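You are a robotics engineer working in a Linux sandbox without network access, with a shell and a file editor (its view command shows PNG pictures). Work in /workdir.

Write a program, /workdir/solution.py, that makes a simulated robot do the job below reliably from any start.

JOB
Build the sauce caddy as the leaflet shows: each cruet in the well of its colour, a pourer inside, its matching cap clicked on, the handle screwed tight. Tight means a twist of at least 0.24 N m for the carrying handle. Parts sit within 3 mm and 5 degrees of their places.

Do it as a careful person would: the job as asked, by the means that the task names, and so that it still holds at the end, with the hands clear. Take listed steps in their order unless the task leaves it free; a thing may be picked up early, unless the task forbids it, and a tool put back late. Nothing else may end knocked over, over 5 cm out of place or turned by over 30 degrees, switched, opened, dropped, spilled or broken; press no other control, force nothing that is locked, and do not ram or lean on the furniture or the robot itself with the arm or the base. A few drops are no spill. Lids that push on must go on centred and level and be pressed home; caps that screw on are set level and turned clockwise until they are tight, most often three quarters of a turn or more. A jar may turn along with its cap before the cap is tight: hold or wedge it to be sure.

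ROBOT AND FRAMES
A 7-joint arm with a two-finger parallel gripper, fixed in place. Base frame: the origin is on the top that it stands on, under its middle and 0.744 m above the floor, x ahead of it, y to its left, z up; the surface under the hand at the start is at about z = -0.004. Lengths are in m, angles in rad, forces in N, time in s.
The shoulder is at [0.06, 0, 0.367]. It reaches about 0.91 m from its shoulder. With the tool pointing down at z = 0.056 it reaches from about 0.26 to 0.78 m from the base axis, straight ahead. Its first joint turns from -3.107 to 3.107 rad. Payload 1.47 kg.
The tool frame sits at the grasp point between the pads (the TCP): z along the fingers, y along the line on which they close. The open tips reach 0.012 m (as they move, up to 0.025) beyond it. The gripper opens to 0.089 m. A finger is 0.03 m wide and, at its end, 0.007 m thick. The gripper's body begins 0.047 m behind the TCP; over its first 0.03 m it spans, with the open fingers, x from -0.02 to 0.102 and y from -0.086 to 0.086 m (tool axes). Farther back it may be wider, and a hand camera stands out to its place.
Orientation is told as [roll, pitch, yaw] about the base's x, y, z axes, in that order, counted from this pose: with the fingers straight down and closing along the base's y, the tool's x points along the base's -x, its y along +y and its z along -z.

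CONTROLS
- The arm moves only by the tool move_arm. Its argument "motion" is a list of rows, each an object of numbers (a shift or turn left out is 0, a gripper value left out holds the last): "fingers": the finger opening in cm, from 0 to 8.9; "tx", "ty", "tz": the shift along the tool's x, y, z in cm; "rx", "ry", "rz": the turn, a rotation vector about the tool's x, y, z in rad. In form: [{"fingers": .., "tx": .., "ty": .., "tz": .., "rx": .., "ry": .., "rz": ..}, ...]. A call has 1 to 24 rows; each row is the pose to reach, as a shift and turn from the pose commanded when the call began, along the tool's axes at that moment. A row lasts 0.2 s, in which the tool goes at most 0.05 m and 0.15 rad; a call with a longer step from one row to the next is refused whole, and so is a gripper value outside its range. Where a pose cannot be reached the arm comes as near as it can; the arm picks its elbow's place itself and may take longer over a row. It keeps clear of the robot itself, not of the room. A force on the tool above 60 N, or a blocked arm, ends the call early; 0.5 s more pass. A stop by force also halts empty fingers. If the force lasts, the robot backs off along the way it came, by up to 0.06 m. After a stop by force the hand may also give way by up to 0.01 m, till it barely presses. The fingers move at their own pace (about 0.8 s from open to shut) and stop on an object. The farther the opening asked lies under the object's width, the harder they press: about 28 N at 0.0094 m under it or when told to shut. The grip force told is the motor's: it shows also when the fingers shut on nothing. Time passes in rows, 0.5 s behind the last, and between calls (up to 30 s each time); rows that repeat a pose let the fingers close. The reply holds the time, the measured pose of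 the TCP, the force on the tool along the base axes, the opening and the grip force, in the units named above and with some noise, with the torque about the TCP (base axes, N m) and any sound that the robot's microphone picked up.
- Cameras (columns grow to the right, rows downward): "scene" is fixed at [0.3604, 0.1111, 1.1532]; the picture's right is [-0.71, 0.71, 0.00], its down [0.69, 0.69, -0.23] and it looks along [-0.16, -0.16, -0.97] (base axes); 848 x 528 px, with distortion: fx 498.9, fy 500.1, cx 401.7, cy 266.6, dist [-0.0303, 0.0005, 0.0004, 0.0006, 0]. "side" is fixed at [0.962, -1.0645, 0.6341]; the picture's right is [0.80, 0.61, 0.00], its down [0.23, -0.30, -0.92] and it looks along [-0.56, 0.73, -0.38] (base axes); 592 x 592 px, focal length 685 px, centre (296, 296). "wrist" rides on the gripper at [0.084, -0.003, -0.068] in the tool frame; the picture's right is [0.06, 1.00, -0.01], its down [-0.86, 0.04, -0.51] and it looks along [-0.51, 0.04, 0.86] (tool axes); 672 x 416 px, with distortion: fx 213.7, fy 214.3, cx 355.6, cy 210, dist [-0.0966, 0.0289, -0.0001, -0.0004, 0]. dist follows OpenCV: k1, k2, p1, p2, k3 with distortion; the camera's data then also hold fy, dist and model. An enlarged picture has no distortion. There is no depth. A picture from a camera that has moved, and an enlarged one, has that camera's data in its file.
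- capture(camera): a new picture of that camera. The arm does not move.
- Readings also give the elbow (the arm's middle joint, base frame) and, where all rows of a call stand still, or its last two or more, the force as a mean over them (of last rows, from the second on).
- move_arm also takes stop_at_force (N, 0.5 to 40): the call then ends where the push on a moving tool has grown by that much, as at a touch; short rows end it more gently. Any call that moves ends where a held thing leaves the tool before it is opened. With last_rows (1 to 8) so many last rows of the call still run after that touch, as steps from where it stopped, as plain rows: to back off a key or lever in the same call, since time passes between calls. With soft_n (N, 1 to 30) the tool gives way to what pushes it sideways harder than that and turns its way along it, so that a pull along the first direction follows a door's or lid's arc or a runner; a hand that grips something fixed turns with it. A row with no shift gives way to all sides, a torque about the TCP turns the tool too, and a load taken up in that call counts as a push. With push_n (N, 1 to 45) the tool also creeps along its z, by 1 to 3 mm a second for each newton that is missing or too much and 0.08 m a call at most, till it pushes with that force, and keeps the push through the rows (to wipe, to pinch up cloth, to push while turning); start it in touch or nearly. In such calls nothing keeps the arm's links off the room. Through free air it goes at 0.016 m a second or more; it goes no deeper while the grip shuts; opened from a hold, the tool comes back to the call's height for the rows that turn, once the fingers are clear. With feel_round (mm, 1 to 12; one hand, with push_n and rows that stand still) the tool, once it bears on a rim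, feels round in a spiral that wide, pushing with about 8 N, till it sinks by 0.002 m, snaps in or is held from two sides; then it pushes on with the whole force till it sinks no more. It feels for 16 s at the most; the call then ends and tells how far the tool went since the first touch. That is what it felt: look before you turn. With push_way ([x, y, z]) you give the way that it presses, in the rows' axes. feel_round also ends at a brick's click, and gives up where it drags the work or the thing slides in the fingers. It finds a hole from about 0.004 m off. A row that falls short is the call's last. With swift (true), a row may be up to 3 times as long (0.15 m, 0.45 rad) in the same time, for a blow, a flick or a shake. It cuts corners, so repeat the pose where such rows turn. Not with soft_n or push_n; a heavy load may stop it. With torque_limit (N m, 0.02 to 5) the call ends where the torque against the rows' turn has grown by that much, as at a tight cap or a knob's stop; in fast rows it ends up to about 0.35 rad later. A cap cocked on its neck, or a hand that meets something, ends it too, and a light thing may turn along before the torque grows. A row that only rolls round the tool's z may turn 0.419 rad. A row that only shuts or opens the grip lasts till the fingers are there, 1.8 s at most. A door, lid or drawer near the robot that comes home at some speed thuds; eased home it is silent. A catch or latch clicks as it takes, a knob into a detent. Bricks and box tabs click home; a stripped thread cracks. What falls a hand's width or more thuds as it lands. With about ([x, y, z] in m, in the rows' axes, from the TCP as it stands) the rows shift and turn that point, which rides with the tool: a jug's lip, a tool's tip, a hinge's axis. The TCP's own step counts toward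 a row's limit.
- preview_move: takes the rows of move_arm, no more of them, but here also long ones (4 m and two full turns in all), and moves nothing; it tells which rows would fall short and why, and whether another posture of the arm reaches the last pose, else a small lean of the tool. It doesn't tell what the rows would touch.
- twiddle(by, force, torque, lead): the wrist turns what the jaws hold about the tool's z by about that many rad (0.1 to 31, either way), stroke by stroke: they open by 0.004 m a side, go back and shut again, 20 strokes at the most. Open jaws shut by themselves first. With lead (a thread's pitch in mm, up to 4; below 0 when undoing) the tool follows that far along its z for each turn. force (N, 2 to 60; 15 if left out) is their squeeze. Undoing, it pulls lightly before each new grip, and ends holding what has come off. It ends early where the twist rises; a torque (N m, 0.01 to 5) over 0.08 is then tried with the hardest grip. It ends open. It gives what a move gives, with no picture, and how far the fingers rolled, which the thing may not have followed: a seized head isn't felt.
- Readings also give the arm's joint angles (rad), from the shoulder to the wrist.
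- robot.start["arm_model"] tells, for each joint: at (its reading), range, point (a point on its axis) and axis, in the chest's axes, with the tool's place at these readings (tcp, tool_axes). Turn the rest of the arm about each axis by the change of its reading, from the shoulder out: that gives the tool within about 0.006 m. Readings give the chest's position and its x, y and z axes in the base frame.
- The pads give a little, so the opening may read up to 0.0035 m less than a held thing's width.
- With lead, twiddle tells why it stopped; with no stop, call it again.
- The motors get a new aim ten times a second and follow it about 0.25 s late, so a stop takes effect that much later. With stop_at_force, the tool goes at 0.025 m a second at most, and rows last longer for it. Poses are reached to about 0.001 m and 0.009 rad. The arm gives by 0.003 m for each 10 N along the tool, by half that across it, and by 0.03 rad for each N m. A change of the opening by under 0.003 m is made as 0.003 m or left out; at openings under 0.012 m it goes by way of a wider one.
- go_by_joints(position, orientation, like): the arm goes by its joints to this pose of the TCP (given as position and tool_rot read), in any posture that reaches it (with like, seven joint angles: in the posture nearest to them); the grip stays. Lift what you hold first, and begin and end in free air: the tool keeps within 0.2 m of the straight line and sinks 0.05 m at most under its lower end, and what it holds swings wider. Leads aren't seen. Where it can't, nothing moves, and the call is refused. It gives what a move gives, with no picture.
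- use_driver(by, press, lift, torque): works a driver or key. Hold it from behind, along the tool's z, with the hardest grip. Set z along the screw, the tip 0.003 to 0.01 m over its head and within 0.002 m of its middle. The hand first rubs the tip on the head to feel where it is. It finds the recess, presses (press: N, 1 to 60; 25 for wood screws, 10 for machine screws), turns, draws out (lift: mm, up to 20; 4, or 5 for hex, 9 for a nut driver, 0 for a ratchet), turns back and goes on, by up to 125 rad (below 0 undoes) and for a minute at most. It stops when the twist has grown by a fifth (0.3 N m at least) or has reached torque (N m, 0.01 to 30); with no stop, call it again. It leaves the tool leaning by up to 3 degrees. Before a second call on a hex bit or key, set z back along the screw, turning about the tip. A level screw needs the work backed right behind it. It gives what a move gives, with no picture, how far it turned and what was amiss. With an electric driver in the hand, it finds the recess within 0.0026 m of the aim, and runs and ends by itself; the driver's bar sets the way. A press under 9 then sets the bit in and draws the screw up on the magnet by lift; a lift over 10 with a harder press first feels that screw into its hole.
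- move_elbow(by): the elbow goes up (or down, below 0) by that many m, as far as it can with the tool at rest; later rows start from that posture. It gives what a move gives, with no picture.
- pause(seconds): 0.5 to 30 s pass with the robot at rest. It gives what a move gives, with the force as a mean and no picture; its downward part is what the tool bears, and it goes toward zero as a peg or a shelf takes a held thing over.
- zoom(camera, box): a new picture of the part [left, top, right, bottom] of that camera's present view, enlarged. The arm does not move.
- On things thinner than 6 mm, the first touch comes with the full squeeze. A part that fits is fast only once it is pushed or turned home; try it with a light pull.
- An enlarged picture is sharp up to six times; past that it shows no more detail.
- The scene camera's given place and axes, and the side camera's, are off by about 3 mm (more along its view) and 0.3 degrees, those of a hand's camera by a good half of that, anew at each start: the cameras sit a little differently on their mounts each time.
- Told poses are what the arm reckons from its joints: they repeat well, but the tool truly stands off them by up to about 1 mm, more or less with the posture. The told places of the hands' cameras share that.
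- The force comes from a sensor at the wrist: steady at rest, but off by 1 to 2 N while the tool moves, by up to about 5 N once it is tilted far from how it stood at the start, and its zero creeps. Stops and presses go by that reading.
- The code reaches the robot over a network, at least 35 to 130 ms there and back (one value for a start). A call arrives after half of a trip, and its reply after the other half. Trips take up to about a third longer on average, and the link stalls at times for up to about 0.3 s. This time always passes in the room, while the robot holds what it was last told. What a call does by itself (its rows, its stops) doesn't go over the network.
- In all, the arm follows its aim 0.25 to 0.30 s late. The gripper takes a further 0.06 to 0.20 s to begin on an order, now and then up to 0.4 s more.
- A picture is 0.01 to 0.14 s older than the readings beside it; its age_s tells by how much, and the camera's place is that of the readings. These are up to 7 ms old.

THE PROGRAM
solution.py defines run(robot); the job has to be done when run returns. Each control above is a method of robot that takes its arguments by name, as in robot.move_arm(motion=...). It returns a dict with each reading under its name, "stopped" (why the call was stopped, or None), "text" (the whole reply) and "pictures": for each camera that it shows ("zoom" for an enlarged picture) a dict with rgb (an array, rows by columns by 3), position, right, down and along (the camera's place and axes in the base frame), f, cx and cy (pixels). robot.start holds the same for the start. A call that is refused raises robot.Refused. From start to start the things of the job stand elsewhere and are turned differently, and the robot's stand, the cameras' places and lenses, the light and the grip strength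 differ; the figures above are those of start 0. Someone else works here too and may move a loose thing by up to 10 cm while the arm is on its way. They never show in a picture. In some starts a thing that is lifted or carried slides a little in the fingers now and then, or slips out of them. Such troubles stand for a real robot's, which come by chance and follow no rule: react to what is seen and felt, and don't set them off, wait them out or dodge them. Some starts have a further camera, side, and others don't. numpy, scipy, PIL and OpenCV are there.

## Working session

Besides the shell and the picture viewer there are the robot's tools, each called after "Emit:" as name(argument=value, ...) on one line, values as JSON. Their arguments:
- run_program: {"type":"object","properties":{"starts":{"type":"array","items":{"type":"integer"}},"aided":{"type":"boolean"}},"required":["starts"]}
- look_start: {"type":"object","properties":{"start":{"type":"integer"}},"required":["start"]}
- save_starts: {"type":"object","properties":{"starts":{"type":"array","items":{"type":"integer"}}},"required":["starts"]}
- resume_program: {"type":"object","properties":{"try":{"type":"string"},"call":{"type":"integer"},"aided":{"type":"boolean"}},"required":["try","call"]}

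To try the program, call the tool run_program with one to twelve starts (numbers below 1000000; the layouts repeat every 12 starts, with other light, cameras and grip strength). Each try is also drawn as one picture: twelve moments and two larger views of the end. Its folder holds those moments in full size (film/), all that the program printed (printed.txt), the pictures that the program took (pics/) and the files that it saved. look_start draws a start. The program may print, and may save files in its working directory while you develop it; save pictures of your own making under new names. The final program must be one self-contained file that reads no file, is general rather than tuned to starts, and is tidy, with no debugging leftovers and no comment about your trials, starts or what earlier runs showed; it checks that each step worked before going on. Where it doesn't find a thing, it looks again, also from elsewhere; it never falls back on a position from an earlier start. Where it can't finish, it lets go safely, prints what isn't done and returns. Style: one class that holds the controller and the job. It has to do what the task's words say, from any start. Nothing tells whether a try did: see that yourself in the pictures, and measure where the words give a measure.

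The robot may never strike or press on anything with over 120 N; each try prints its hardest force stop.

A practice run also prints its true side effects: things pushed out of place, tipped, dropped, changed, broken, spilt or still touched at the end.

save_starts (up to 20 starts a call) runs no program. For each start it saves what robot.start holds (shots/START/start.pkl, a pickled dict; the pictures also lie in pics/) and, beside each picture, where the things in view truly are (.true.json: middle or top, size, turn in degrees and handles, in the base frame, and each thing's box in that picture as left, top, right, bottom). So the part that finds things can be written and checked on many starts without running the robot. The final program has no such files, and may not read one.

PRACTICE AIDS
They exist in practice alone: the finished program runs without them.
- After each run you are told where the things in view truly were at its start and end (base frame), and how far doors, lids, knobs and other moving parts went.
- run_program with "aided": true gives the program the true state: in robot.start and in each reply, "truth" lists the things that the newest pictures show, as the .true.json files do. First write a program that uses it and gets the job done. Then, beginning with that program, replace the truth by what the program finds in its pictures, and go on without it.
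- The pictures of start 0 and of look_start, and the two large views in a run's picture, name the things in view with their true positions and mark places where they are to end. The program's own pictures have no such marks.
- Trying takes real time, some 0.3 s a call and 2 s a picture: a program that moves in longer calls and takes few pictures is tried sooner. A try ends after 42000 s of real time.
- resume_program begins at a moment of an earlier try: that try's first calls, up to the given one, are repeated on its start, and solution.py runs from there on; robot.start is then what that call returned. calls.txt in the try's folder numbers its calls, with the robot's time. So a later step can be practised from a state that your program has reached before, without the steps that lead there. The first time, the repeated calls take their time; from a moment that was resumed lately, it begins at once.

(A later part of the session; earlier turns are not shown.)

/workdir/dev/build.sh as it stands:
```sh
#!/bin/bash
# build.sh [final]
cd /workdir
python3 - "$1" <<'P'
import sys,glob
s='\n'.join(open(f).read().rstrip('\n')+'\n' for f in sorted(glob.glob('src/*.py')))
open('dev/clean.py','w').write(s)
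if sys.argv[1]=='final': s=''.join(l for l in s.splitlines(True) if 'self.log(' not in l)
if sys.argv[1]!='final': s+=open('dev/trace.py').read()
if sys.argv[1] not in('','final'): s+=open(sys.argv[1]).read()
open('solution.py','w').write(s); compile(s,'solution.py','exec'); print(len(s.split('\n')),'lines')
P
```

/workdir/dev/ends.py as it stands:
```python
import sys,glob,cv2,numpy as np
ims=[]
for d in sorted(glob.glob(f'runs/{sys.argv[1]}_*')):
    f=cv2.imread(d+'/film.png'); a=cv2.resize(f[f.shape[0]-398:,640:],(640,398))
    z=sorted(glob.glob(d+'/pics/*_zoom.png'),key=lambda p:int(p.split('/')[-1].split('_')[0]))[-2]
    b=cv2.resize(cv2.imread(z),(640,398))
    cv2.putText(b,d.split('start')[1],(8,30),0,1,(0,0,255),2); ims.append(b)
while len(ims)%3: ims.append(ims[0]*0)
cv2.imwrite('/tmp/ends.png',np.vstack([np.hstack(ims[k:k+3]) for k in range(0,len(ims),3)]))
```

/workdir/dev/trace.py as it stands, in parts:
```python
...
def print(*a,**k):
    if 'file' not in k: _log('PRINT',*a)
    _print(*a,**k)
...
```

Emit:
run_program(starts=[88210,88211,640306,640307,271830,271831,271832,911112,911113,911114])

```text
start 88210: the program ran to its end; ended at 1751 s after 1136 calls; force stops 0; side effects: none; picture: runs/032_start88210/film.png
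truly, at the start (base frame, m): round caddy base middle [0.33, -0.128, 0.031], turned -9.0 degrees; steel sleeve middle [0.174, -0.241, 0.008], turned -11.0 degrees; five-ring guard middle [0.368, -0.403, 0.004], turned -99.0 degrees; white cruet middle [0.44, 0.134, 0.032], turned -22.0 degrees; pourer middle [0.175, -0.415, 0.01], turned 64.0 degrees; black cruet middle [0.33, 0.004, 0.032], turned -115.0 degrees; pourer middle [0.252, -0.006, 0.01], turned -55.0 degrees; yellow cruet middle [0.165, 0.113, 0.032], turned -11.0 degrees; pourer middle [0.283, -0.271, 0.01], turned 163.0 degrees; red cruet middle [0.403, 0.28, 0.032], turned -16.0 degrees; pourer middle [0.229, -0.433, 0.01], turned 14.0 degrees; green cruet middle [0.304, 0.069, 0.032], turned -84.0 degrees; pourer middle [0.146, -0.164, 0.01], turned -103.0 degrees; carrying handle middle [0.196, -0.32, 0.011], turned 41.0 degrees; white cruet cap middle [0.405, -0.021, 0.012], turned 91.0 degrees; black cruet cap middle [0.107, -0.349, 0.012], turned -118.0 degrees
truly, at the end (base frame, m): round caddy base middle [0.33, -0.128, 0.031], turned -9.0 degrees; steel sleeve middle [0.33, -0.128, 0.025], turned 31.0 degrees; five-ring guard middle [0.331, -0.124, 0.045], turned -12.0 degrees; white cruet middle [0.34, -0.074, 0.049], turned -109.0 degrees; pourer middle [0.34, -0.074, 0.089], turned 90.0 degrees; black cruet middle [0.282, -0.103, 0.049], turned 101.0 degrees; pourer middle [0.384, -0.121, 0.089], turned 108.0 degrees; yellow cruet middle [0.291, -0.166, 0.049], turned -171.0 degrees; pourer middle [0.354, -0.178, 0.089], turned 114.0 degrees; red cruet middle [0.354, -0.178, 0.049], turned 57.0 degrees; pourer middle [0.283, -0.103, 0.089], turned -140.0 degrees; green cruet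 middle [0.384, -0.121, 0.049], turned 129.0 degrees; pourer middle [0.291, -0.166, 0.089], turned 180.0 degrees; carrying handle middle [0.33, -0.128, 0.095], turned 2.0 degrees; white cruet cap middle [0.34, -0.074, 0.093], turned 86.0 degrees; black cruet cap middle [0.282, -0.103, 0.093], turned -78.0 degrees
Trying again: the cruet slipped out of the fingers.
Trying again: the hand did not get where it was sent.
Trying again: the hand did not get where it was sent.
Trying again: the hand did not get where it was sent.
Trying again: the cruet is not where it was.
Trying again: the pourer slipped out of the fingers.
Trying again: the cap did not click.
Trying again: the cap is not where it was.
Trying again: the cap did not click.
Trying again: the cap is not where it was.
Trying again: the cap sits proud or askew.
The caddy is built.

start 88211: the program ran to its end; ended at 1128 s after 801 calls; force stops 0; side effects: none; picture: runs/032_start88211/film.png
truly, at the start (base frame, m): round caddy base middle [0.422, 0.032, 0.026], turned -60.0 degrees; steel sleeve middle [0.463, -0.155, 0.004], turned -23.0 degrees; five-ring guard middle [0.634, -0.071, -0.001], turned -43.0 degrees; white cruet middle [0.368, 0.213, 0.027], turned -11.0 degrees; pourer middle [0.404, -0.152, 0.005], turned 106.0 degrees; black cruet middle [0.095, 0.273, 0.027], turned 61.0 degrees; pourer middle [0.429, -0.285, 0.005], turned 12.0 degrees; yellow cruet middle [0.203, 0.04, 0.027], turned -118.0 degrees; pourer middle [0.626, -0.267, 0.005], turned -47.0 degrees; red cruet middle [0.258, -0.093, 0.027], turned -46.0 degrees; pourer middle [0.227, 0.287, 0.005], turned -65.0 degrees; green cruet middle [0.274, 0.172, 0.027], turned -74.0 degrees; pourer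 middle [0.251, 0.226, 0.005], turned 23.0 degrees; carrying handle middle [0.372, -0.373, 0.007], turned -30.0 degrees; white cruet cap middle [0.539, -0.205, 0.007], turned -77.0 degrees; black cruet cap middle [0.31, -0.276, 0.007], turned -9.0 degrees
truly, at the end (base frame, m): round caddy base middle [0.422, 0.032, 0.026], turned -60.0 degrees; steel sleeve middle [0.422, 0.032, 0.02], turned -6.0 degrees; five-ring guard middle [0.422, 0.036, 0.04], turned 12.0 degrees; white cruet middle [0.469, 0.057, 0.044], turned 115.0 degrees; pourer middle [0.463, -0.004, 0.083], turned 127.0 degrees; black cruet middle [0.411, 0.085, 0.044], turned 86.0 degrees; pourer middle [0.37, 0.038, 0.083], turned 48.0 degrees; yellow cruet middle [0.369, 0.038, 0.044], turned -5.0 degrees; pourer middle [0.468, 0.058, 0.083], turned -45.0 degrees; red cruet middle [0.401, -0.018, 0.044], turned -161.0 degrees; pourer middle [0.411, 0.085, 0.083], turned -43.0 degrees; green cruet middle [0.463, -0.004, 0.044], turned -156.0 degrees; carrying handle middle [0.422, 0.032, 0.089], turned 11.0 degrees; white cruet cap middle [0.469, 0.057, 0.087], turned -173.0 degrees; black cruet cap middle [0.411, 0.085, 0.087], turned 63.0 degrees; yellow cruet cap middle [0.369, 0.038, 0.087], turned 168.0 degrees
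Trying again: the cruet is not where it was.
The caddy is built.

start 640306: the program ran to its end; ended at 1273 s after 789 calls; force stops 0; side effects: none; picture: runs/032_start640306/film.png
truly, at the start (base frame, m): round caddy base middle [0.33, -0.128, 0.031], turned -9.0 degrees; steel sleeve middle [0.174, -0.241, 0.008], turned -11.0 degrees; five-ring guard middle [0.368, -0.403, 0.004], turned -99.0 degrees; white cruet middle [0.439, 0.134, 0.032], turned -22.0 degrees; pourer middle [0.175, -0.415, 0.01], turned 64.0 degrees; black cruet middle [0.33, 0.005, 0.032], turned -115.0 degrees; pourer middle [0.252, -0.006, 0.01], turned -55.0 degrees; yellow cruet middle [0.164, 0.113, 0.032], turned -11.0 degrees; pourer middle [0.283, -0.271, 0.01], turned 163.0 degrees; red cruet middle [0.403, 0.28, 0.032], turned -15.0 degrees; pourer middle [0.229, -0.433, 0.01], turned 14.0 degrees; green cruet middle [0.304, 0.069, 0.032], turned -84.0 degrees; pourer middle [0.146, -0.164, 0.01], turned -103.0 degrees; carrying handle middle [0.196, -0.32, 0.011], turned 41.0 degrees; white cruet cap middle [0.405, -0.021, 0.012], turned 91.0 degrees; black cruet cap middle [0.107, -0.349, 0.012], turned -118.0 degrees
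truly, at the end (base frame, m): round caddy base middle [0.33, -0.128, 0.031], turned -9.0 degrees; steel sleeve middle [0.33, -0.127, 0.025], turned 98.0 degrees; five-ring guard middle [0.335, -0.126, 0.045], turned -80.0 degrees; white cruet middle [0.338, -0.073, 0.049], turned 56.0 degrees; pourer middle [0.338, -0.073, 0.089], turned 133.0 degrees; black cruet middle [0.282, -0.103, 0.049], turned 176.0 degrees; pourer middle [0.384, -0.119, 0.089], turned -32.0 degrees; yellow cruet middle [0.292, -0.167, 0.049], turned -173.0 degrees; pourer middle [0.355, -0.176, 0.089], turned 151.0 degrees; red cruet middle [0.355, -0.177, 0.049], turned -34.0 degrees; pourer middle [0.282, -0.103, 0.089], turned -1.0 degrees; green cruet middle [0.384, -0.119, 0.049], turned 65.0 degrees; pourer middle [0.292, -0.168, 0.089], turned -174.0 degrees; carrying handle middle [0.33, -0.128, 0.095], turned 172.0 degrees; white cruet cap middle [0.338, -0.073, 0.093], turned -41.0 degrees; black cruet cap middle [0.282, -0.103, 0.093], turned -113.0 degrees
Trying again: the cruet is not where it was.
Trying again: the handle slipped out of the fingers.
The caddy is built.

start 640307: the program ran to its end; ended at 1117 s after 724 calls; force stops 0; side effects: none; picture: runs/032_start640307/film.png
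truly, at the start (base frame, m): round caddy base middle [0.422, 0.032, 0.026], turned -60.0 degrees; steel sleeve middle [0.463, -0.155, 0.004], turned -23.0 degrees; five-ring guard middle [0.634, -0.071, -0.001], turned -43.0 degrees; white cruet middle [0.368, 0.213, 0.027], turned -11.0 degrees; pourer middle [0.404, -0.152, 0.005], turned 107.0 degrees; black cruet middle [0.095, 0.273, 0.027], turned 61.0 degrees; pourer middle [0.429, -0.285, 0.005], turned 12.0 degrees; yellow cruet middle [0.203, 0.041, 0.027], turned -118.0 degrees; pourer middle [0.626, -0.267, 0.005], turned -47.0 degrees; red cruet middle [0.258, -0.093, 0.027], turned -46.0 degrees; pourer middle [0.227, 0.287, 0.005], turned -65.0 degrees; green cruet middle [0.274, 0.172, 0.027], turned -74.0 degrees; pourer middle [0.251, 0.226, 0.005], turned 23.0 degrees; carrying handle middle [0.372, -0.373, 0.007], turned -30.0 degrees; white cruet cap middle [0.539, -0.205, 0.007], turned -77.0 degrees; black cruet cap middle [0.31, -0.276, 0.007], turned -9.0 degrees
truly, at the end (base frame, m): round caddy base middle [0.423, 0.031, 0.026], turned -61.0 degrees; steel sleeve middle [0.423, 0.032, 0.02], turned -6.0 degrees; five-ring guard middle [0.418, 0.032, 0.04], turned 83.0 degrees; white cruet middle [0.47, 0.058, 0.044], turned -72.0 degrees; pourer middle [0.463, -0.006, 0.083], turned 119.0 degrees; black cruet middle [0.413, 0.084, 0.044], turned 94.0 degrees; pourer middle [0.37, 0.037, 0.083], turned 15.0 degrees; yellow cruet middle [0.37, 0.037, 0.044], turned -7.0 degrees; pourer middle [0.471, 0.058, 0.083], turned 138.0 degrees; red cruet middle [0.401, -0.017, 0.044], turned -162.0 degrees; pourer middle [0.413, 0.084, 0.083], turned -172.0 degrees; green cruet middle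 [0.463, -0.005, 0.044], turned 177.0 degrees; carrying handle middle [0.423, 0.031, 0.089], turned 2.0 degrees; white cruet cap middle [0.47, 0.058, 0.087], turned 168.0 degrees; black cruet cap middle [0.413, 0.084, 0.087], turned 61.0 degrees; yellow cruet cap middle [0.37, 0.037, 0.087], turned 163.0 degrees
Trying again: the cruet is not where it was.
The caddy is built.

start 271830: the program ran to its end; ended at 1119 s after 748 calls; force stops 0; side effects: none; picture: runs/032_start271830/film.png
truly, at the start (base frame, m): round caddy base middle [0.305, -0.252, 0.03], turned -104.0 degrees; steel sleeve middle [0.39, -0.388, 0.006], turned -179.0 degrees; five-ring guard middle [0.391, -0.528, 0.001], turned 27.0 degrees; white cruet middle [0.32, -0.074, 0.032], turned -45.0 degrees; pourer middle [0.138, -0.23, 0.007], turned -56.0 degrees; black cruet middle [0.404, 0.182, 0.032], turned 98.0 degrees; pourer middle [0.459, -0.279, 0.007], turned -100.0 degrees; yellow cruet middle [0.321, -0.005, 0.032], turned 96.0 degrees; pourer middle [0.234, 0.126, 0.007], turned 84.0 degrees; red cruet middle [0.426, -0.192, 0.032], turned -161.0 degrees; pourer middle [0.086, -0.466, 0.007], turned 122.0 degrees; green cruet middle [0.391, 0.009, 0.032], turned -80.0 degrees; pourer middle [0.328, -0.389, 0.007], turned 110.0 degrees; carrying handle middle [0.039, -0.583, 0.009], turned 105.0 degrees; white cruet cap middle [0.454, -0.021, 0.009], turned 98.0 degrees; black cruet cap middle [0.433, -0.406, 0.009], turned -65.0 degrees
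truly, at the end (base frame, m): round caddy base middle [0.306, -0.252, 0.03], turned -104.0 degrees; steel sleeve middle [0.305, -0.251, 0.024], turned -176.0 degrees; five-ring guard middle [0.308, -0.247, 0.046], turned -32.0 degrees; white cruet middle [0.362, -0.265, 0.05], turned 47.0 degrees; pourer middle [0.268, -0.206, 0.094], turned 107.0 degrees; black cruet middle [0.337, -0.202, 0.05], turned 42.0 degrees; pourer middle [0.251, -0.275, 0.094], turned -163.0 degrees; yellow cruet middle [0.268, -0.206, 0.05], turned 130.0 degrees; pourer middle [0.362, -0.265, 0.094], turned 69.0 degrees; red cruet middle [0.25, -0.275, 0.05], turned 157.0 degrees; pourer middle [0.337, -0.202, 0.094], turned -153.0 degrees; green cruet middle [0.309, -0.312, 0.05], turned -150.0 degrees; pourer middle [0.309, -0.312, 0.094], turned 114.0 degrees; carrying handle middle [0.306, -0.252, 0.1], turned -48.0 degrees; white cruet cap middle [0.362, -0.265, 0.098], turned -167.0 degrees; black cruet cap middle [0.337, -0.202, 0.098], turned -86.0 degrees
The caddy is built.

start 271831: the program ran to its end; ended at 654 s after 370 calls; force stops 0; side effects: none; picture: runs/032_start271831/film.png
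truly, at the start (base frame, m): round caddy base middle [0.296, -0.285, 0.034], turned -104.0 degrees; steel sleeve middle [0.419, -0.133, 0.01], turned 139.0 degrees; five-ring guard middle [0.39, -0.565, 0.005], turned -89.0 degrees; white cruet middle [0.423, -0.351, 0.035], turned 112.0 degrees; pourer middle [0.21, -0.488, 0.011], turned -75.0 degrees; black cruet middle [0.102, -0.235, 0.035], turned -6.0 degrees; pourer middle [0.168, -0.305, 0.011], turned -140.0 degrees; yellow cruet middle [0.367, 0.143, 0.035], turned -112.0 degrees; pourer middle [0.252, -0.165, 0.011], turned -12.0 degrees; red cruet middle [0.4, 0.017, 0.035], turned -118.0 degrees; pourer middle [0.277, -0.111, 0.011], turned -25.0 degrees; green cruet middle [0.203, -0.037, 0.035], turned -51.0 degrees; pourer middle [0.13, -0.484, 0.011], turned -57.0 degrees; carrying handle middle [0.052, -0.433, 0.013], turned 172.0 degrees; white cruet cap middle [0.134, -0.587, 0.013], turned 4.0 degrees; black cruet cap middle [0.255, -0.529, 0.013], turned 105.0 degrees
truly, at the end (base frame, m): round caddy base middle [0.296, -0.285, 0.034], turned -104.0 degrees; steel sleeve middle [0.296, -0.286, 0.028], turned -118.0 degrees; five-ring guard middle [0.296, -0.291, 0.049], turned -177.0 degrees; white cruet middle [0.353, -0.301, 0.053], turned -17.0 degrees; pourer middle [0.21, -0.488, 0.011], turned -75.0 degrees; black cruet middle [0.328, -0.236, 0.053], turned 102.0 degrees; pourer middle [0.168, -0.305, 0.011], turned -140.0 degrees; yellow cruet middle [0.259, -0.24, 0.053], turned 45.0 degrees; pourer middle [0.252, -0.165, 0.011], turned -12.0 degrees; red cruet middle [0.242, -0.307, 0.053], turned 138.0 degrees; pourer middle [0.277, -0.111, 0.011], turned -25.0 degrees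; green cruet middle [0.299, -0.344, 0.053], turned -117.0 degrees; pourer middle [0.13, -0.484, 0.011], turned -57.0 degrees; carrying handle middle [0.293, -0.397, 0.012], turned -88.0 degrees; white cruet cap middle [0.134, -0.587, 0.013], turned 4.0 degrees; black cruet cap middle [0.255, -0.529, 0.013], turned 105.0 degrees
Trying again: the cruet slipped out of the fingers.
Trying again: the handle slipped out of the fingers.
Stopped: the handle is out of reach. Not done: the handle, green pourer, red pourer, yellow pourer, black pourer, white pourer, green cap, red cap, yellow cap, black cap, white cap

start 271832: the program ran to its end; ended at 1105 s after 688 calls; force stops 0; side effects: none; picture: runs/032_start271832/film.png
truly, at the start (base frame, m): round caddy base middle [0.261, -0.309, 0.025], turned 111.0 degrees; steel sleeve middle [0.502, -0.052, 0.002], turned 81.0 degrees; five-ring guard middle [0.376, -0.554, -0.002], turned -99.0 degrees; white cruet middle [0.404, -0.115, 0.026], turned -167.0 degrees; pourer middle [0.045, -0.588, 0.004], turned 43.0 degrees; black cruet middle [0.347, -0.117, 0.026], turned 119.0 degrees; pourer middle [0.234, -0.599, 0.004], turned -43.0 degrees; yellow cruet middle [0.242, -0.064, 0.026], turned -107.0 degrees; pourer middle [0.27, 0.015, 0.004], turned 81.0 degrees; red cruet middle [0.082, -0.2, 0.026], turned 26.0 degrees; pourer middle [0.376, 0.033, 0.004], turned 33.0 degrees; green cruet middle [0.342, -0.03, 0.026], turned -49.0 degrees; pourer middle [0.096, -0.262, 0.004], turned -128.0 degrees; carrying handle middle [0.017, -0.485, 0.005], turned -42.0 degrees; white cruet cap middle [0.076, -0.383, 0.006], turned -147.0 degrees; black cruet cap middle [0.116, -0.641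, 0.006], turned -7.0 degrees
truly, at the end (base frame, m): round caddy base middle [0.261, -0.308, 0.025], turned 110.0 degrees; steel sleeve middle [0.261, -0.308, 0.019], turned -64.0 degrees; five-ring guard middle [0.266, -0.31, 0.039], turned -106.0 degrees; white cruet middle [0.211, -0.328, 0.043], turned 171.0 degrees; pourer middle [0.264, -0.364, 0.083], turned 41.0 degrees; black cruet middle [0.264, -0.364, 0.043], turned 12.0 degrees; pourer middle [0.292, -0.264, 0.083], turned 6.0 degrees; yellow cruet middle [0.315, -0.322, 0.043], turned -138.0 degrees; pourer middle [0.315, -0.322, 0.083], turned 69.0 degrees; red cruet middle [0.292, -0.264, 0.043], turned -41.0 degrees; pourer middle [0.211, -0.328, 0.083], turned 39.0 degrees; green cruet middle [0.228, -0.266, 0.043], turned -110.0 degrees; pourer middle [0.228, -0.266, 0.083], turned -91.0 degrees; carrying handle middle [0.261, -0.308, 0.089], turned -136.0 degrees; white cruet cap middle [0.211, -0.328, 0.087], turned -74.0 degrees; black cruet cap middle [0.264, -0.364, 0.087], turned -95.0 degrees
Trying again: the cruet is not where it was.
The caddy is built.

start 911112: the program ran to its end; ended at 1284 s after 763 calls; force stops 0; side effects: none; picture: runs/032_start911112/film.png
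truly, at the start (base frame, m): round caddy base middle [0.284, 0.102, 0.036], turned -37.0 degrees; steel sleeve middle [0.2, -0.094, 0.01], turned 53.0 degrees; five-ring guard middle [0.554, -0.08, 0.005], turned -34.0 degrees; white cruet middle [0.433, 0.156, 0.037], turned -173.0 degrees; pourer middle [0.457, -0.282, 0.012], turned 0.0 degrees; black cruet middle [0.194, 0.233, 0.037], turned 27.0 degrees; pourer middle [0.339, -0.179, 0.012], turned 40.0 degrees; yellow cruet middle [0.366, -0.124, 0.037], turned -26.0 degrees; pourer middle [0.144, 0.356, 0.012], turned -15.0 degrees; red cruet middle [0.186, 0.404, 0.037], turned 67.0 degrees; pourer middle [0.238, 0.312, 0.012], turned -26.0 degrees; green cruet middle [0.077, 0.302, 0.037], turned 16.0 degrees; pourer middle [0.207, -0.292, 0.012], turned 141.0 degrees; carrying handle middle [0.407, -0.05, 0.014], turned 32.0 degrees; white cruet cap middle [0.416, -0.19, 0.014], turned -23.0 degrees; black cruet cap middle [0.077, 0.4, 0.014], turned -94.0 degrees
truly, at the end (base frame, m): round caddy base middle [0.285, 0.104, 0.036], turned -39.0 degrees; steel sleeve middle [0.285, 0.103, 0.03], turned 135.0 degrees; five-ring guard middle [0.289, 0.108, 0.052], turned -39.0 degrees; white cruet middle [0.325, 0.153, 0.057], turned -107.0 degrees; pourer middle [0.325, 0.153, 0.103], turned 8.0 degrees; black cruet middle [0.25, 0.157, 0.057], turned 40.0 degrees; pourer middle [0.282, 0.041, 0.103], turned -63.0 degrees; yellow cruet middle [0.225, 0.088, 0.057], turned -122.0 degrees; pourer middle [0.225, 0.088, 0.103], turned 48.0 degrees; red cruet middle [0.282, 0.041, 0.057], turned -163.0 degrees; pourer middle [0.345, 0.08, 0.103], turned 140.0 degrees; green cruet middle [0.344, 0.081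, 0.057], turned -21.0 degrees; pourer middle [0.25, 0.157, 0.103], turned 175.0 degrees; carrying handle middle [0.285, 0.104, 0.11], turned -154.0 degrees; white cruet cap middle [0.325, 0.153, 0.107], turned -128.0 degrees; black cruet cap middle [0.25, 0.157, 0.107], turned 21.0 degrees
The caddy is built.

start 911113: the program ran to its end; ended at 1167 s after 734 calls; force stops 0; side effects: none; picture: runs/032_start911113/film.png
truly, at the start (base frame, m): round caddy base middle [0.363, 0.091, 0.032], turned -50.0 degrees; steel sleeve middle [0.495, -0.138, 0.007], turned -134.0 degrees; five-ring guard middle [0.621, -0.059, 0.001], turned -60.0 degrees; white cruet middle [0.321, 0.263, 0.034], turned 177.0 degrees; pourer middle [0.56, 0.109, 0.008], turned -112.0 degrees; black cruet middle [0.245, 0.322, 0.034], turned -141.0 degrees; pourer middle [0.389, -0.217, 0.008], turned 71.0 degrees; yellow cruet middle [0.041, 0.329, 0.034], turned -116.0 degrees; pourer middle [0.162, 0.48, 0.008], turned 76.0 degrees; red cruet middle [0.248, -0.118, 0.034], turned 139.0 degrees; pourer middle [0.128, 0.388, 0.008], turned 47.0 degrees; green cruet middle [0.234, 0.189, 0.034], turned -74.0 degrees; pourer middle [0.385, 0.261, 0.008], turned -135.0 degrees; carrying handle middle [0.523, -0.346, 0.01], turned 122.0 degrees; white cruet cap middle [0.456, 0.208, 0.01], turned 5.0 degrees; black cruet cap middle [0.32, -0.1, 0.01], turned -34.0 degrees
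truly, at the end (base frame, m): round caddy base middle [0.363, 0.091, 0.032], turned -50.0 degrees; steel sleeve middle [0.363, 0.092, 0.026], turned 144.0 degrees; five-ring guard middle [0.357, 0.091, 0.049], turned 94.0 degrees; white cruet middle [0.411, 0.132, 0.053], turned 50.0 degrees; pourer middle [0.349, 0.032, 0.099], turned -83.0 degrees; black cruet middle [0.341, 0.15, 0.053], turned 172.0 degrees; pourer middle [0.3, 0.086, 0.099], turned -98.0 degrees; yellow cruet middle [0.3, 0.087, 0.053], turned -9.0 degrees; pourer middle [0.411, 0.131, 0.099], turned 141.0 degrees; red cruet middle [0.349, 0.031, 0.053], turned 39.0 degrees; pourer middle [0.341, 0.149, 0.099], turned 108.0 degrees; green cruet middle [0.418, 0.058, 0.053], turned -83.0 degrees; pourer middle [0.417, 0.058, 0.099], turned 54.0 degrees; carrying handle middle [0.363, 0.091, 0.106], turned 176.0 degrees; white cruet cap middle [0.411, 0.132, 0.103], turned 75.0 degrees; black cruet cap middle [0.341, 0.15, 0.103], turned -70.0 degrees
The caddy is built.

start 911114: the program ran to its end; ended at 1089 s after 723 calls; force stops 0; side effects: none; picture: runs/032_start911114/film.png
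truly, at the start (base frame, m): round caddy base middle [0.311, -0.114, 0.036], turned -99.0 degrees; steel sleeve middle [0.435, -0.227, 0.012], turned -29.0 degrees; five-ring guard middle [0.472, -0.394, 0.007], turned -62.0 degrees; white cruet middle [0.328, 0.039, 0.037], turned -116.0 degrees; pourer middle [0.135, -0.48, 0.013], turned -58.0 degrees; black cruet middle [0.399, 0.235, 0.037], turned 7.0 degrees; pourer middle [0.349, 0.101, 0.013], turned -21.0 degrees; yellow cruet middle [0.425, 0.03, 0.037], turned 143.0 degrees; pourer middle [0.236, -0.453, 0.013], turned 144.0 degrees; red cruet middle [0.417, 0.094, 0.037], turned -34.0 degrees; pourer middle [0.195, -0.26, 0.013], turned -170.0 degrees; green cruet middle [0.227, 0.01, 0.037], turned -36.0 degrees; pourer middle [0.25, 0.196, 0.013], turned 74.0 degrees; carrying handle middle [0.25, -0.396, 0.015], turned -30.0 degrees; white cruet cap middle [0.008, -0.341, 0.015], turned -89.0 degrees; black cruet cap middle [0.111, -0.247, 0.015], turned 134.0 degrees
truly, at the end (base frame, m): round caddy base middle [0.312, -0.114, 0.036], turned -99.0 degrees; steel sleeve middle [0.311, -0.114, 0.03], turned 97.0 degrees; five-ring guard middle [0.313, -0.12, 0.05], turned -171.0 degrees; white cruet middle [0.368, -0.123, 0.054], turned 119.0 degrees; pourer middle [0.368, -0.124, 0.096], turned -83.0 degrees; black cruet middle [0.338, -0.063, 0.054], turned -50.0 degrees; yellow cruet middle [0.272, -0.073, 0.054], turned 178.0 degrees; pourer middle [0.338, -0.063, 0.096], turned -125.0 degrees; red cruet middle [0.261, -0.141, 0.054], turned -168.0 degrees; pourer middle [0.321, -0.171, 0.096], turned 136.0 degrees; green cruet middle [0.321, -0.171, 0.054], turned -107.0 degrees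; pourer middle [0.271, -0.073, 0.096], turned 110.0 degrees; carrying handle middle [0.312, -0.114, 0.103], turned 91.0 degrees; white cruet cap middle [0.368, -0.123, 0.1], turned -104.0 degrees; black cruet cap middle [0.338, -0.063, 0.1], turned -159.0 degrees; yellow cruet cap middle [0.272, -0.073, 0.1], turned -6.0 degrees
Trying again: the guard slipped out of the fingers.
The caddy is built.
```

View /workdir/runs/032_start271831/film.png

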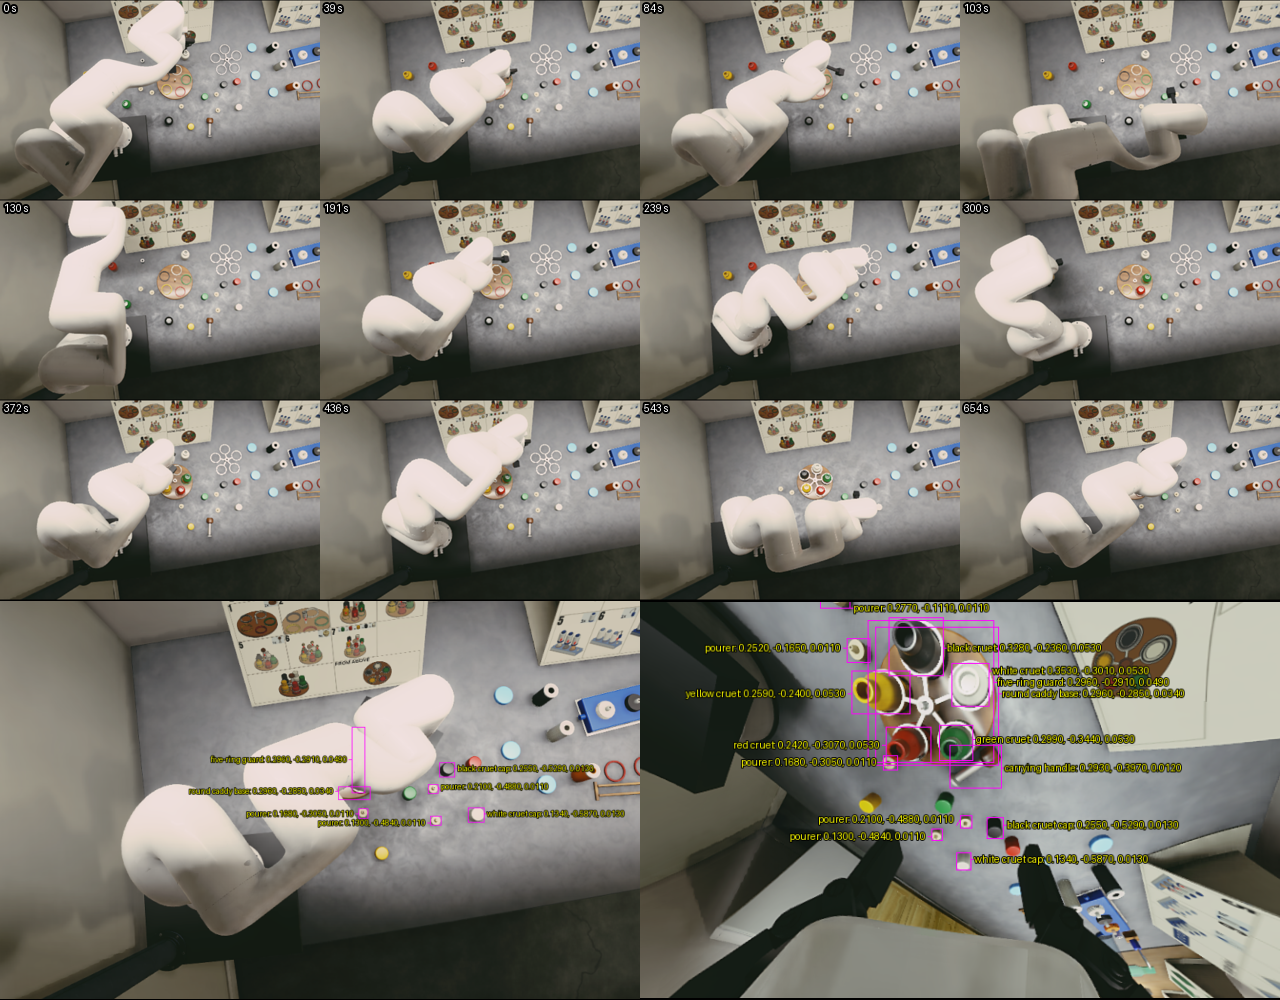

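View /workdir/runs/032_start88210/film.png

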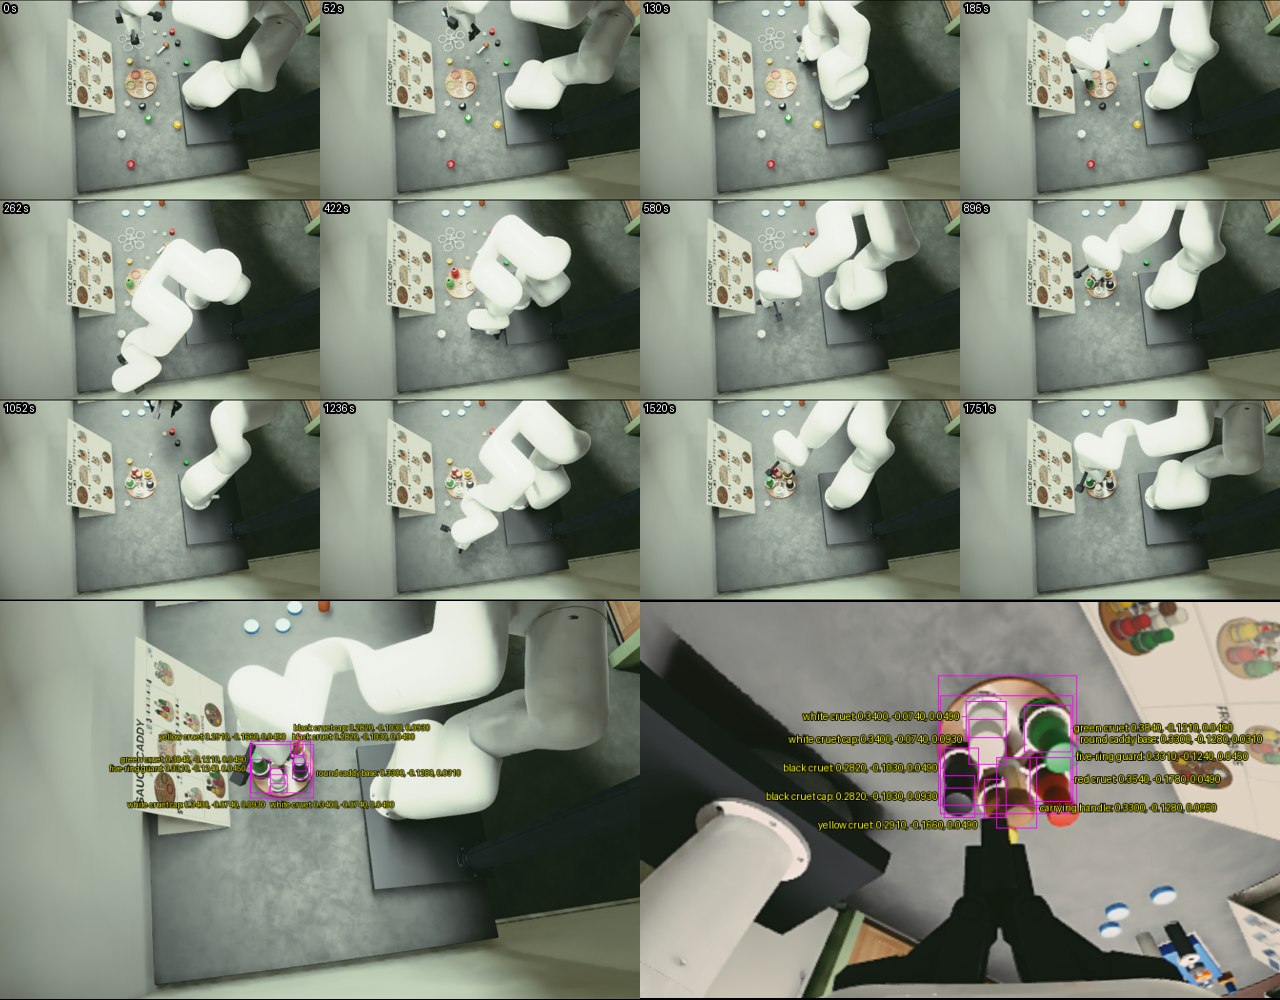

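```bash
cd /workdir && python3 dev/ends.py 032; grep -H "Stopped" runs/0{19,20,23,24,25,26,27,28,29,30,31,32}_*/printed.txt | sed 's/Not done.*//; s/runs.//; s/.printed.txt//' ; cat runs/0{19,20,23,24,25,26,27,29,30,31,32}_*/printed.txt | grep -v Stopped | sort | uniq -c | sort -rn; grep -l "def nudge" dev/*.py dev/src*/* runs/*/solution.py 2>/dev/null | tail -3
```

```text
019_start137:Stopped: the hand did not get where it was sent. 
019_start141:Stopped: the guard was not found. 
020_start149:Stopped: the handle was not found. 
020_start152:Stopped: the pourer was not found. 
023_start152:Stopped: the cap was not found. 
023_start158:Stopped: the pourer was not found. 
023_start161:Stopped: the sleeve was not found. 
024_start165:Stopped: the base was not found. 
027_start7201:Stopped: the handle was not found. 
027_start7206:Stopped: the handle was not found. 
027_start7208:Stopped: there is no room to set the pourer down. 
029_start31401:Stopped: the sleeve was not found. 
029_start31405:Stopped: the cap could not be put in. 
029_start7208:Stopped: the cap was not found. 
032_start271831:Stopped: the handle is out of reach. 
     95 The caddy is built.
     18 Trying again: the cruet is not where it was.
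     17 Trying again: the hand did not get where it was sent.
     15 Trying again: the cap did not go in.
     12 Trying again: the cruet slipped out of the fingers.
      7 Trying again: the handle slipped out of the fingers.
      6 Trying again: the pourer slipped out of the fingers.
      6 Trying again: the cap slipped out of the fingers.
      5 Trying again: the handle is not where it was.
      5 Trying again: the guard slipped out of the fingers.
      5 Trying again: the cap is not where it was.
      4 Trying again: the sleeve slipped out of the fingers.
      4 Trying again: the sleeve is not where it was.
      4 Trying again: the pourer is not where it was.
      3 Trying again: the base is not where it was.
      2 Trying again: the cap did not click.
      1 Trying again: the sleeve did not go in.
      1 Trying again: the pourer is not in its seat.
      1 Trying again: the guard is not in its seat.
      1 Trying again: the fingers missed the handle.
      1 Trying again: the cruet did not go in.
      1 Trying again: the cap sits proud or askew.
      1 Trying again: the cap is not in its seat.
```

View /tmp/ends.png

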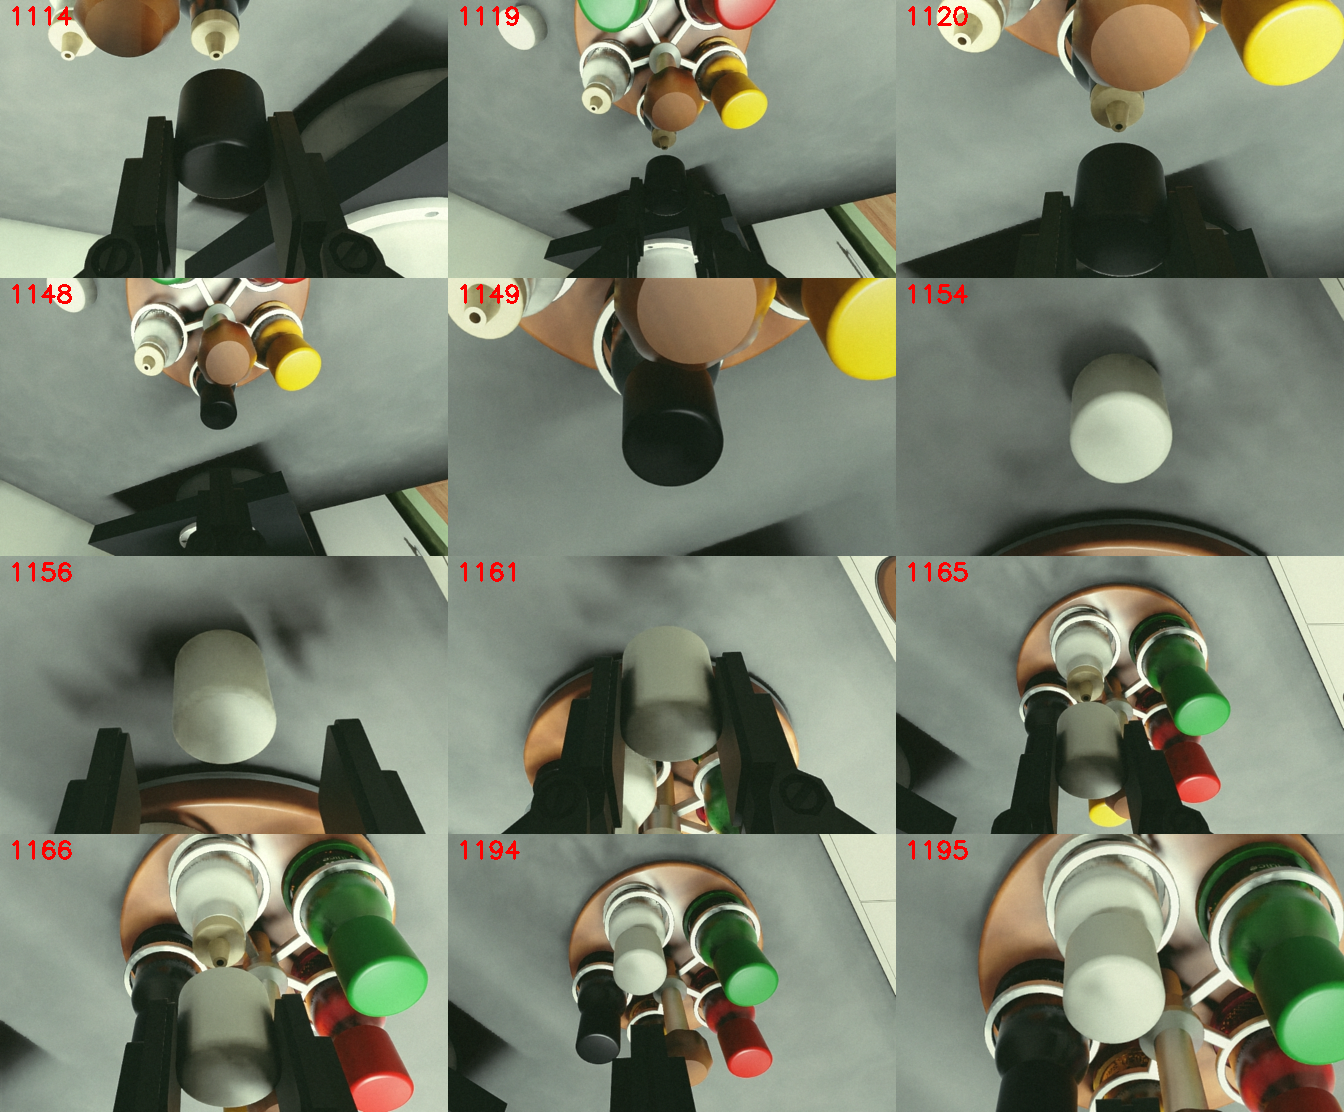

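```bash
cd /workdir && cmp solution.py dev/final_031.py && python3 - <<'P'
import glob,cv2,numpy as np
z=sorted(glob.glob('runs/032_start88210/pics/*_zoom.png'),key=lambda p:int(p.split('/')[-1].split('_')[0]))
print(len(z),[p.split('/')[-1].split('_')[0] for p in z[-24:]])
ims=[]
for p in z[-12:]:
    b=cv2.resize(cv2.imread(p),(448,278)); cv2.putText(b,p.split('/')[-1][:4],(8,24),0,.8,(0,0,255),2); ims.append(b)
cv2.imwrite('/tmp/ends.png',np.vstack([np.hstack(ims[k:k+3]) for k in range(0,len(ims),3)]))
P
cat dev/t_drop.py; cat dev/v.py
```

```text
236 ['1084', '1086', '1087', '1088', '1089', '1096', '1098', '1099', '1100', '1101', '1107', '1109', '1114', '1119', '1120', '1148', '1149', '1154', '1156', '1161', '1165', '1166', '1194', '1195']

def _drop(b,part,rng):
    places=b.roomy_places[np.linalg.norm(b.roomy_places-b.base.pose[:2,3],axis=1)>0.16]
    place=places[rng.integers(len(places))]; tw=np.clip(b.stance(b.tool)[3],-2,2)
    b.travel(b.tool_pose([*place,rng.uniform(0.12,0.16)],tw,rng.uniform(0.1,0.5)))
    d=np.r_[rng.normal(0,0.008,2),0]
    b.held=None; b.follow([b.frame(d*k)@b.tool for k in (1,2,3)],b.gap+0.02)
    part.pose=b.tool@b.grip; part.pose=b.resting(part.kind,b.middle(part)); part.lost=True
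    print('dropped',part.kind,b.middle(part).round(3))
def _truth(b,robot,part):
    t=robot.capture(camera='scene').get('truth') or []
    t=t['things'] if isinstance(t,dict) else t
    t=[x for x in t if x['name'].endswith(part.kind) and (part.colour or '') in x['name']]
    if t:
        x=min(t,key=lambda x:np.linalg.norm(x['centre']-b.middle(part))); _log('TRUTH',{k:v for k,v in x.items() if k not in('box','handles')},'mine',b.middle(part),part)
def _run(robot):
    b=CaddyBuilder(robot); b.get_ready(); b.measure_base(); b.find_parts()
    rng=np.random.default_rng(int(b.scale*1e5))
    for kind in KINDS:
        ps=[p for p in b.parts if p.kind==kind and p.pose[2,2]>.9 or kind=='handle'==p.kind]
        if not ps: continue
        part=ps[rng.integers(len(ps))]; seat=b.seat_of(kind,part.colour or ('red' if kind=='pourer' else None)); b.tried=[]; dropped=False
        try:
            for attempt in range(8):
                try:
                    for o in b.parts:
                        if o.lost: b.search(o)
                    if dropped and (part.pose[2,2]>.9 or kind=='handle'): print('RECOVERED',kind,attempt); break
                    if not b.held: b.pick(part,seat)
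                    if not dropped: dropped=True; _drop(b,part,rng); continue
                    b.set_down(seat); b.inspect(part,b.middle(part))
                except InterruptedError as e: print('upset',e); b.back_off()
            else: raise RuntimeError('attempts')
        except RuntimeError as e:
            print('FAILED',kind,e); b.give_up(); b.back_off()
            if part.lost: b.parts.remove(part)
KINDS='cap pourer sleeve cruet cap pourer'.split()
import sys,os; os.environ['OMP_NUM_THREADS']='1'; sys.path.insert(0,'/workdir/dev')
from common import *
exec(open('/workdir/dev/clean.py').read())
np.set_printoptions(precision=3,suppress=True,linewidth=200)
_C={}
def views(run):
    if run not in _C: _C[run]=pickle.load(open(glob.glob(f'/workdir/runs/{run.replace("_","_start")}/views.pkl')[0],'rb'))
    return _C[run]
def state(run,n):
    d=views(run)[n]; b=CaddyBuilder.__new__(CaddyBuilder); b.tool=d['tool']; b.gap=d['gap']; b.mount_fix=d['fix']; b.scale=d['scale']; b.table=d['table']; b.held=None
    b.parts=[]
    for k,c,P,h,seat in d['parts']:
        b.parts.append(SimpleNamespace(kind=k,colour=c,pose=P,seat=seat))
        if h: b.held=b.parts[-1]; b.grip=np.linalg.inv(b.tool)@P
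    b.base=b.parts[0] if b.parts else None; b.log=lambda *a:None
    v=b.view_of(dict(d,rgb=cv2.imdecode(d['rgb'],1))); v.fits=d['fits']; v.n=n
    return b,v
def overlay(b,v,parts,z=1.5,others=()):
    im=cv2.resize(v.rgb[:,:,::-1].astype(np.uint8),None,fx=z,fy=z,interpolation=cv2.INTER_CUBIC)
    for p in parts:
        P,W,_=b.edges_seen(v,p,others)
        for u in (b.project(v,b.apply(p.pose,P))+.5)*z-.5: cv2.circle(im,(int(u[0]*16),int(u[1]*16)),10,(255,0,255),-1,cv2.LINE_AA,4)
    return im
def grid(ims,cols,out='/tmp/v.png'):
    while len(ims)%cols: ims.append(ims[0]*0)
    cv2.imwrite(out,np.vstack([np.hstack(ims[i:i+cols]) for i in range(0,len(ims),cols)]))
if __name__=='__main__':
    ims=[]; A=[(a.split(':')[0],n) for a in sys.argv[1:] for n in a.split(':')[1].split(',')]
    z=1.4 if len(A)==1 else 1 if len(A)<5 else .7
    for run,n in A:
        b,v=state(run,int(n.rstrip('r')))
        im=overlay(b,v,[] if n[-1]=='r' else [SimpleNamespace(kind=f[0],pose=f[2]) for f in v.fits],z)
        cv2.putText(im,f'{run}:{n} '+' '.join('%.2f'%f[3] for f in v.fits),(5,18),0,.55,(0,255,255),2); ims.append(im)
    grid(ims,1 if len(A)==1 else 2 if len(A)<5 else 3)
```

View /tmp/ends.png

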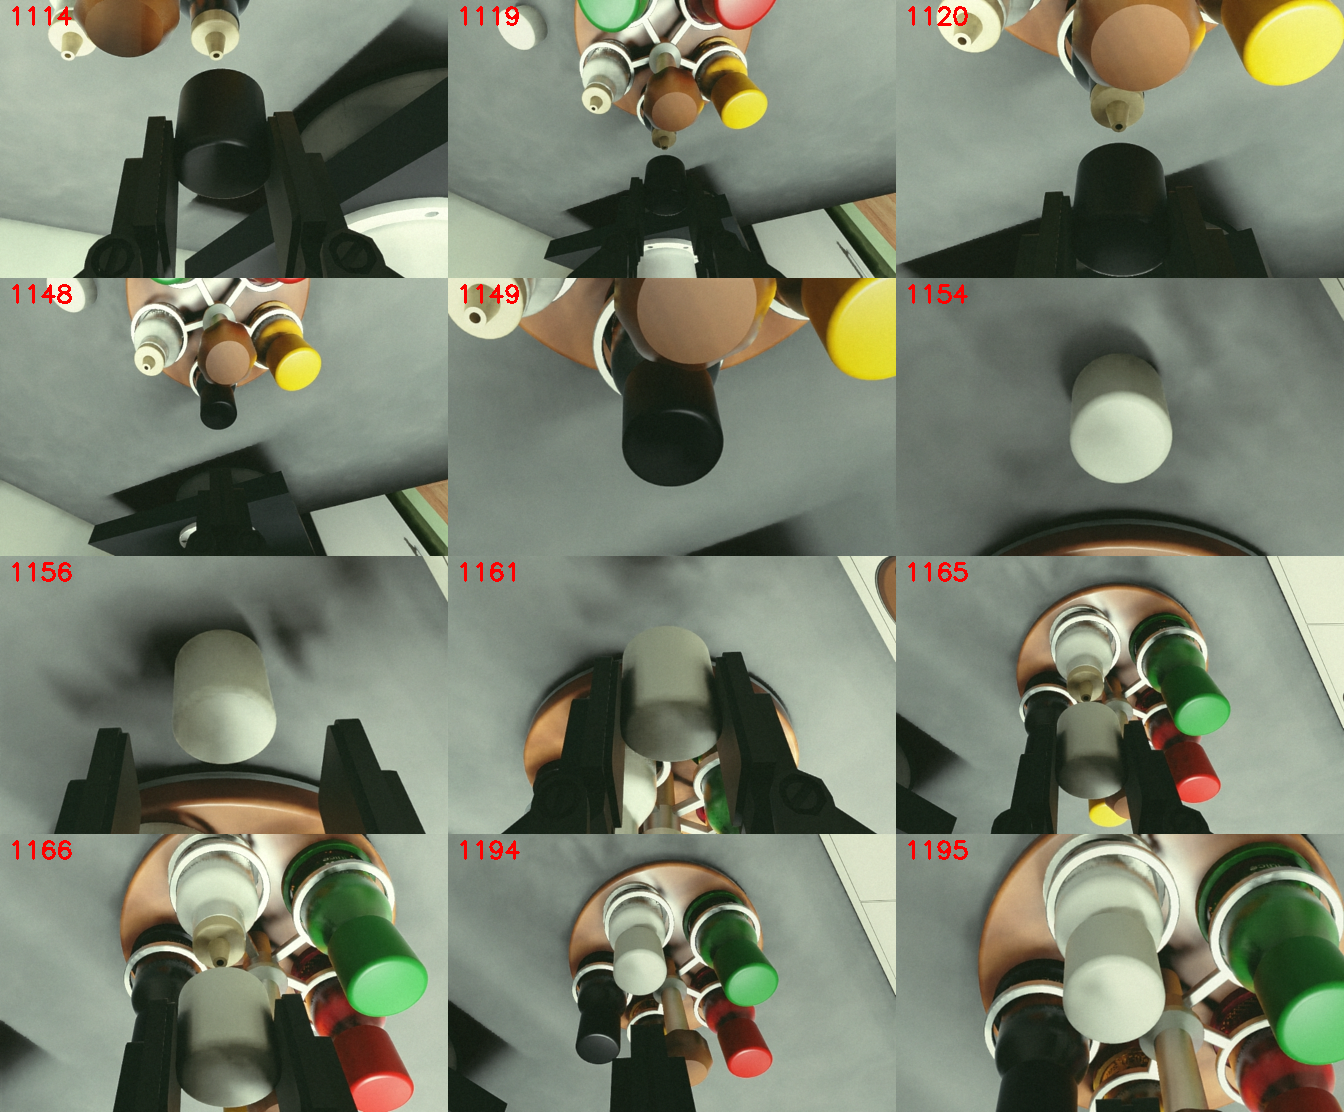

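```bash
cd /workdir && cp -r src dev/src_031 && dev/build.sh
```

```text
1714 lines
```

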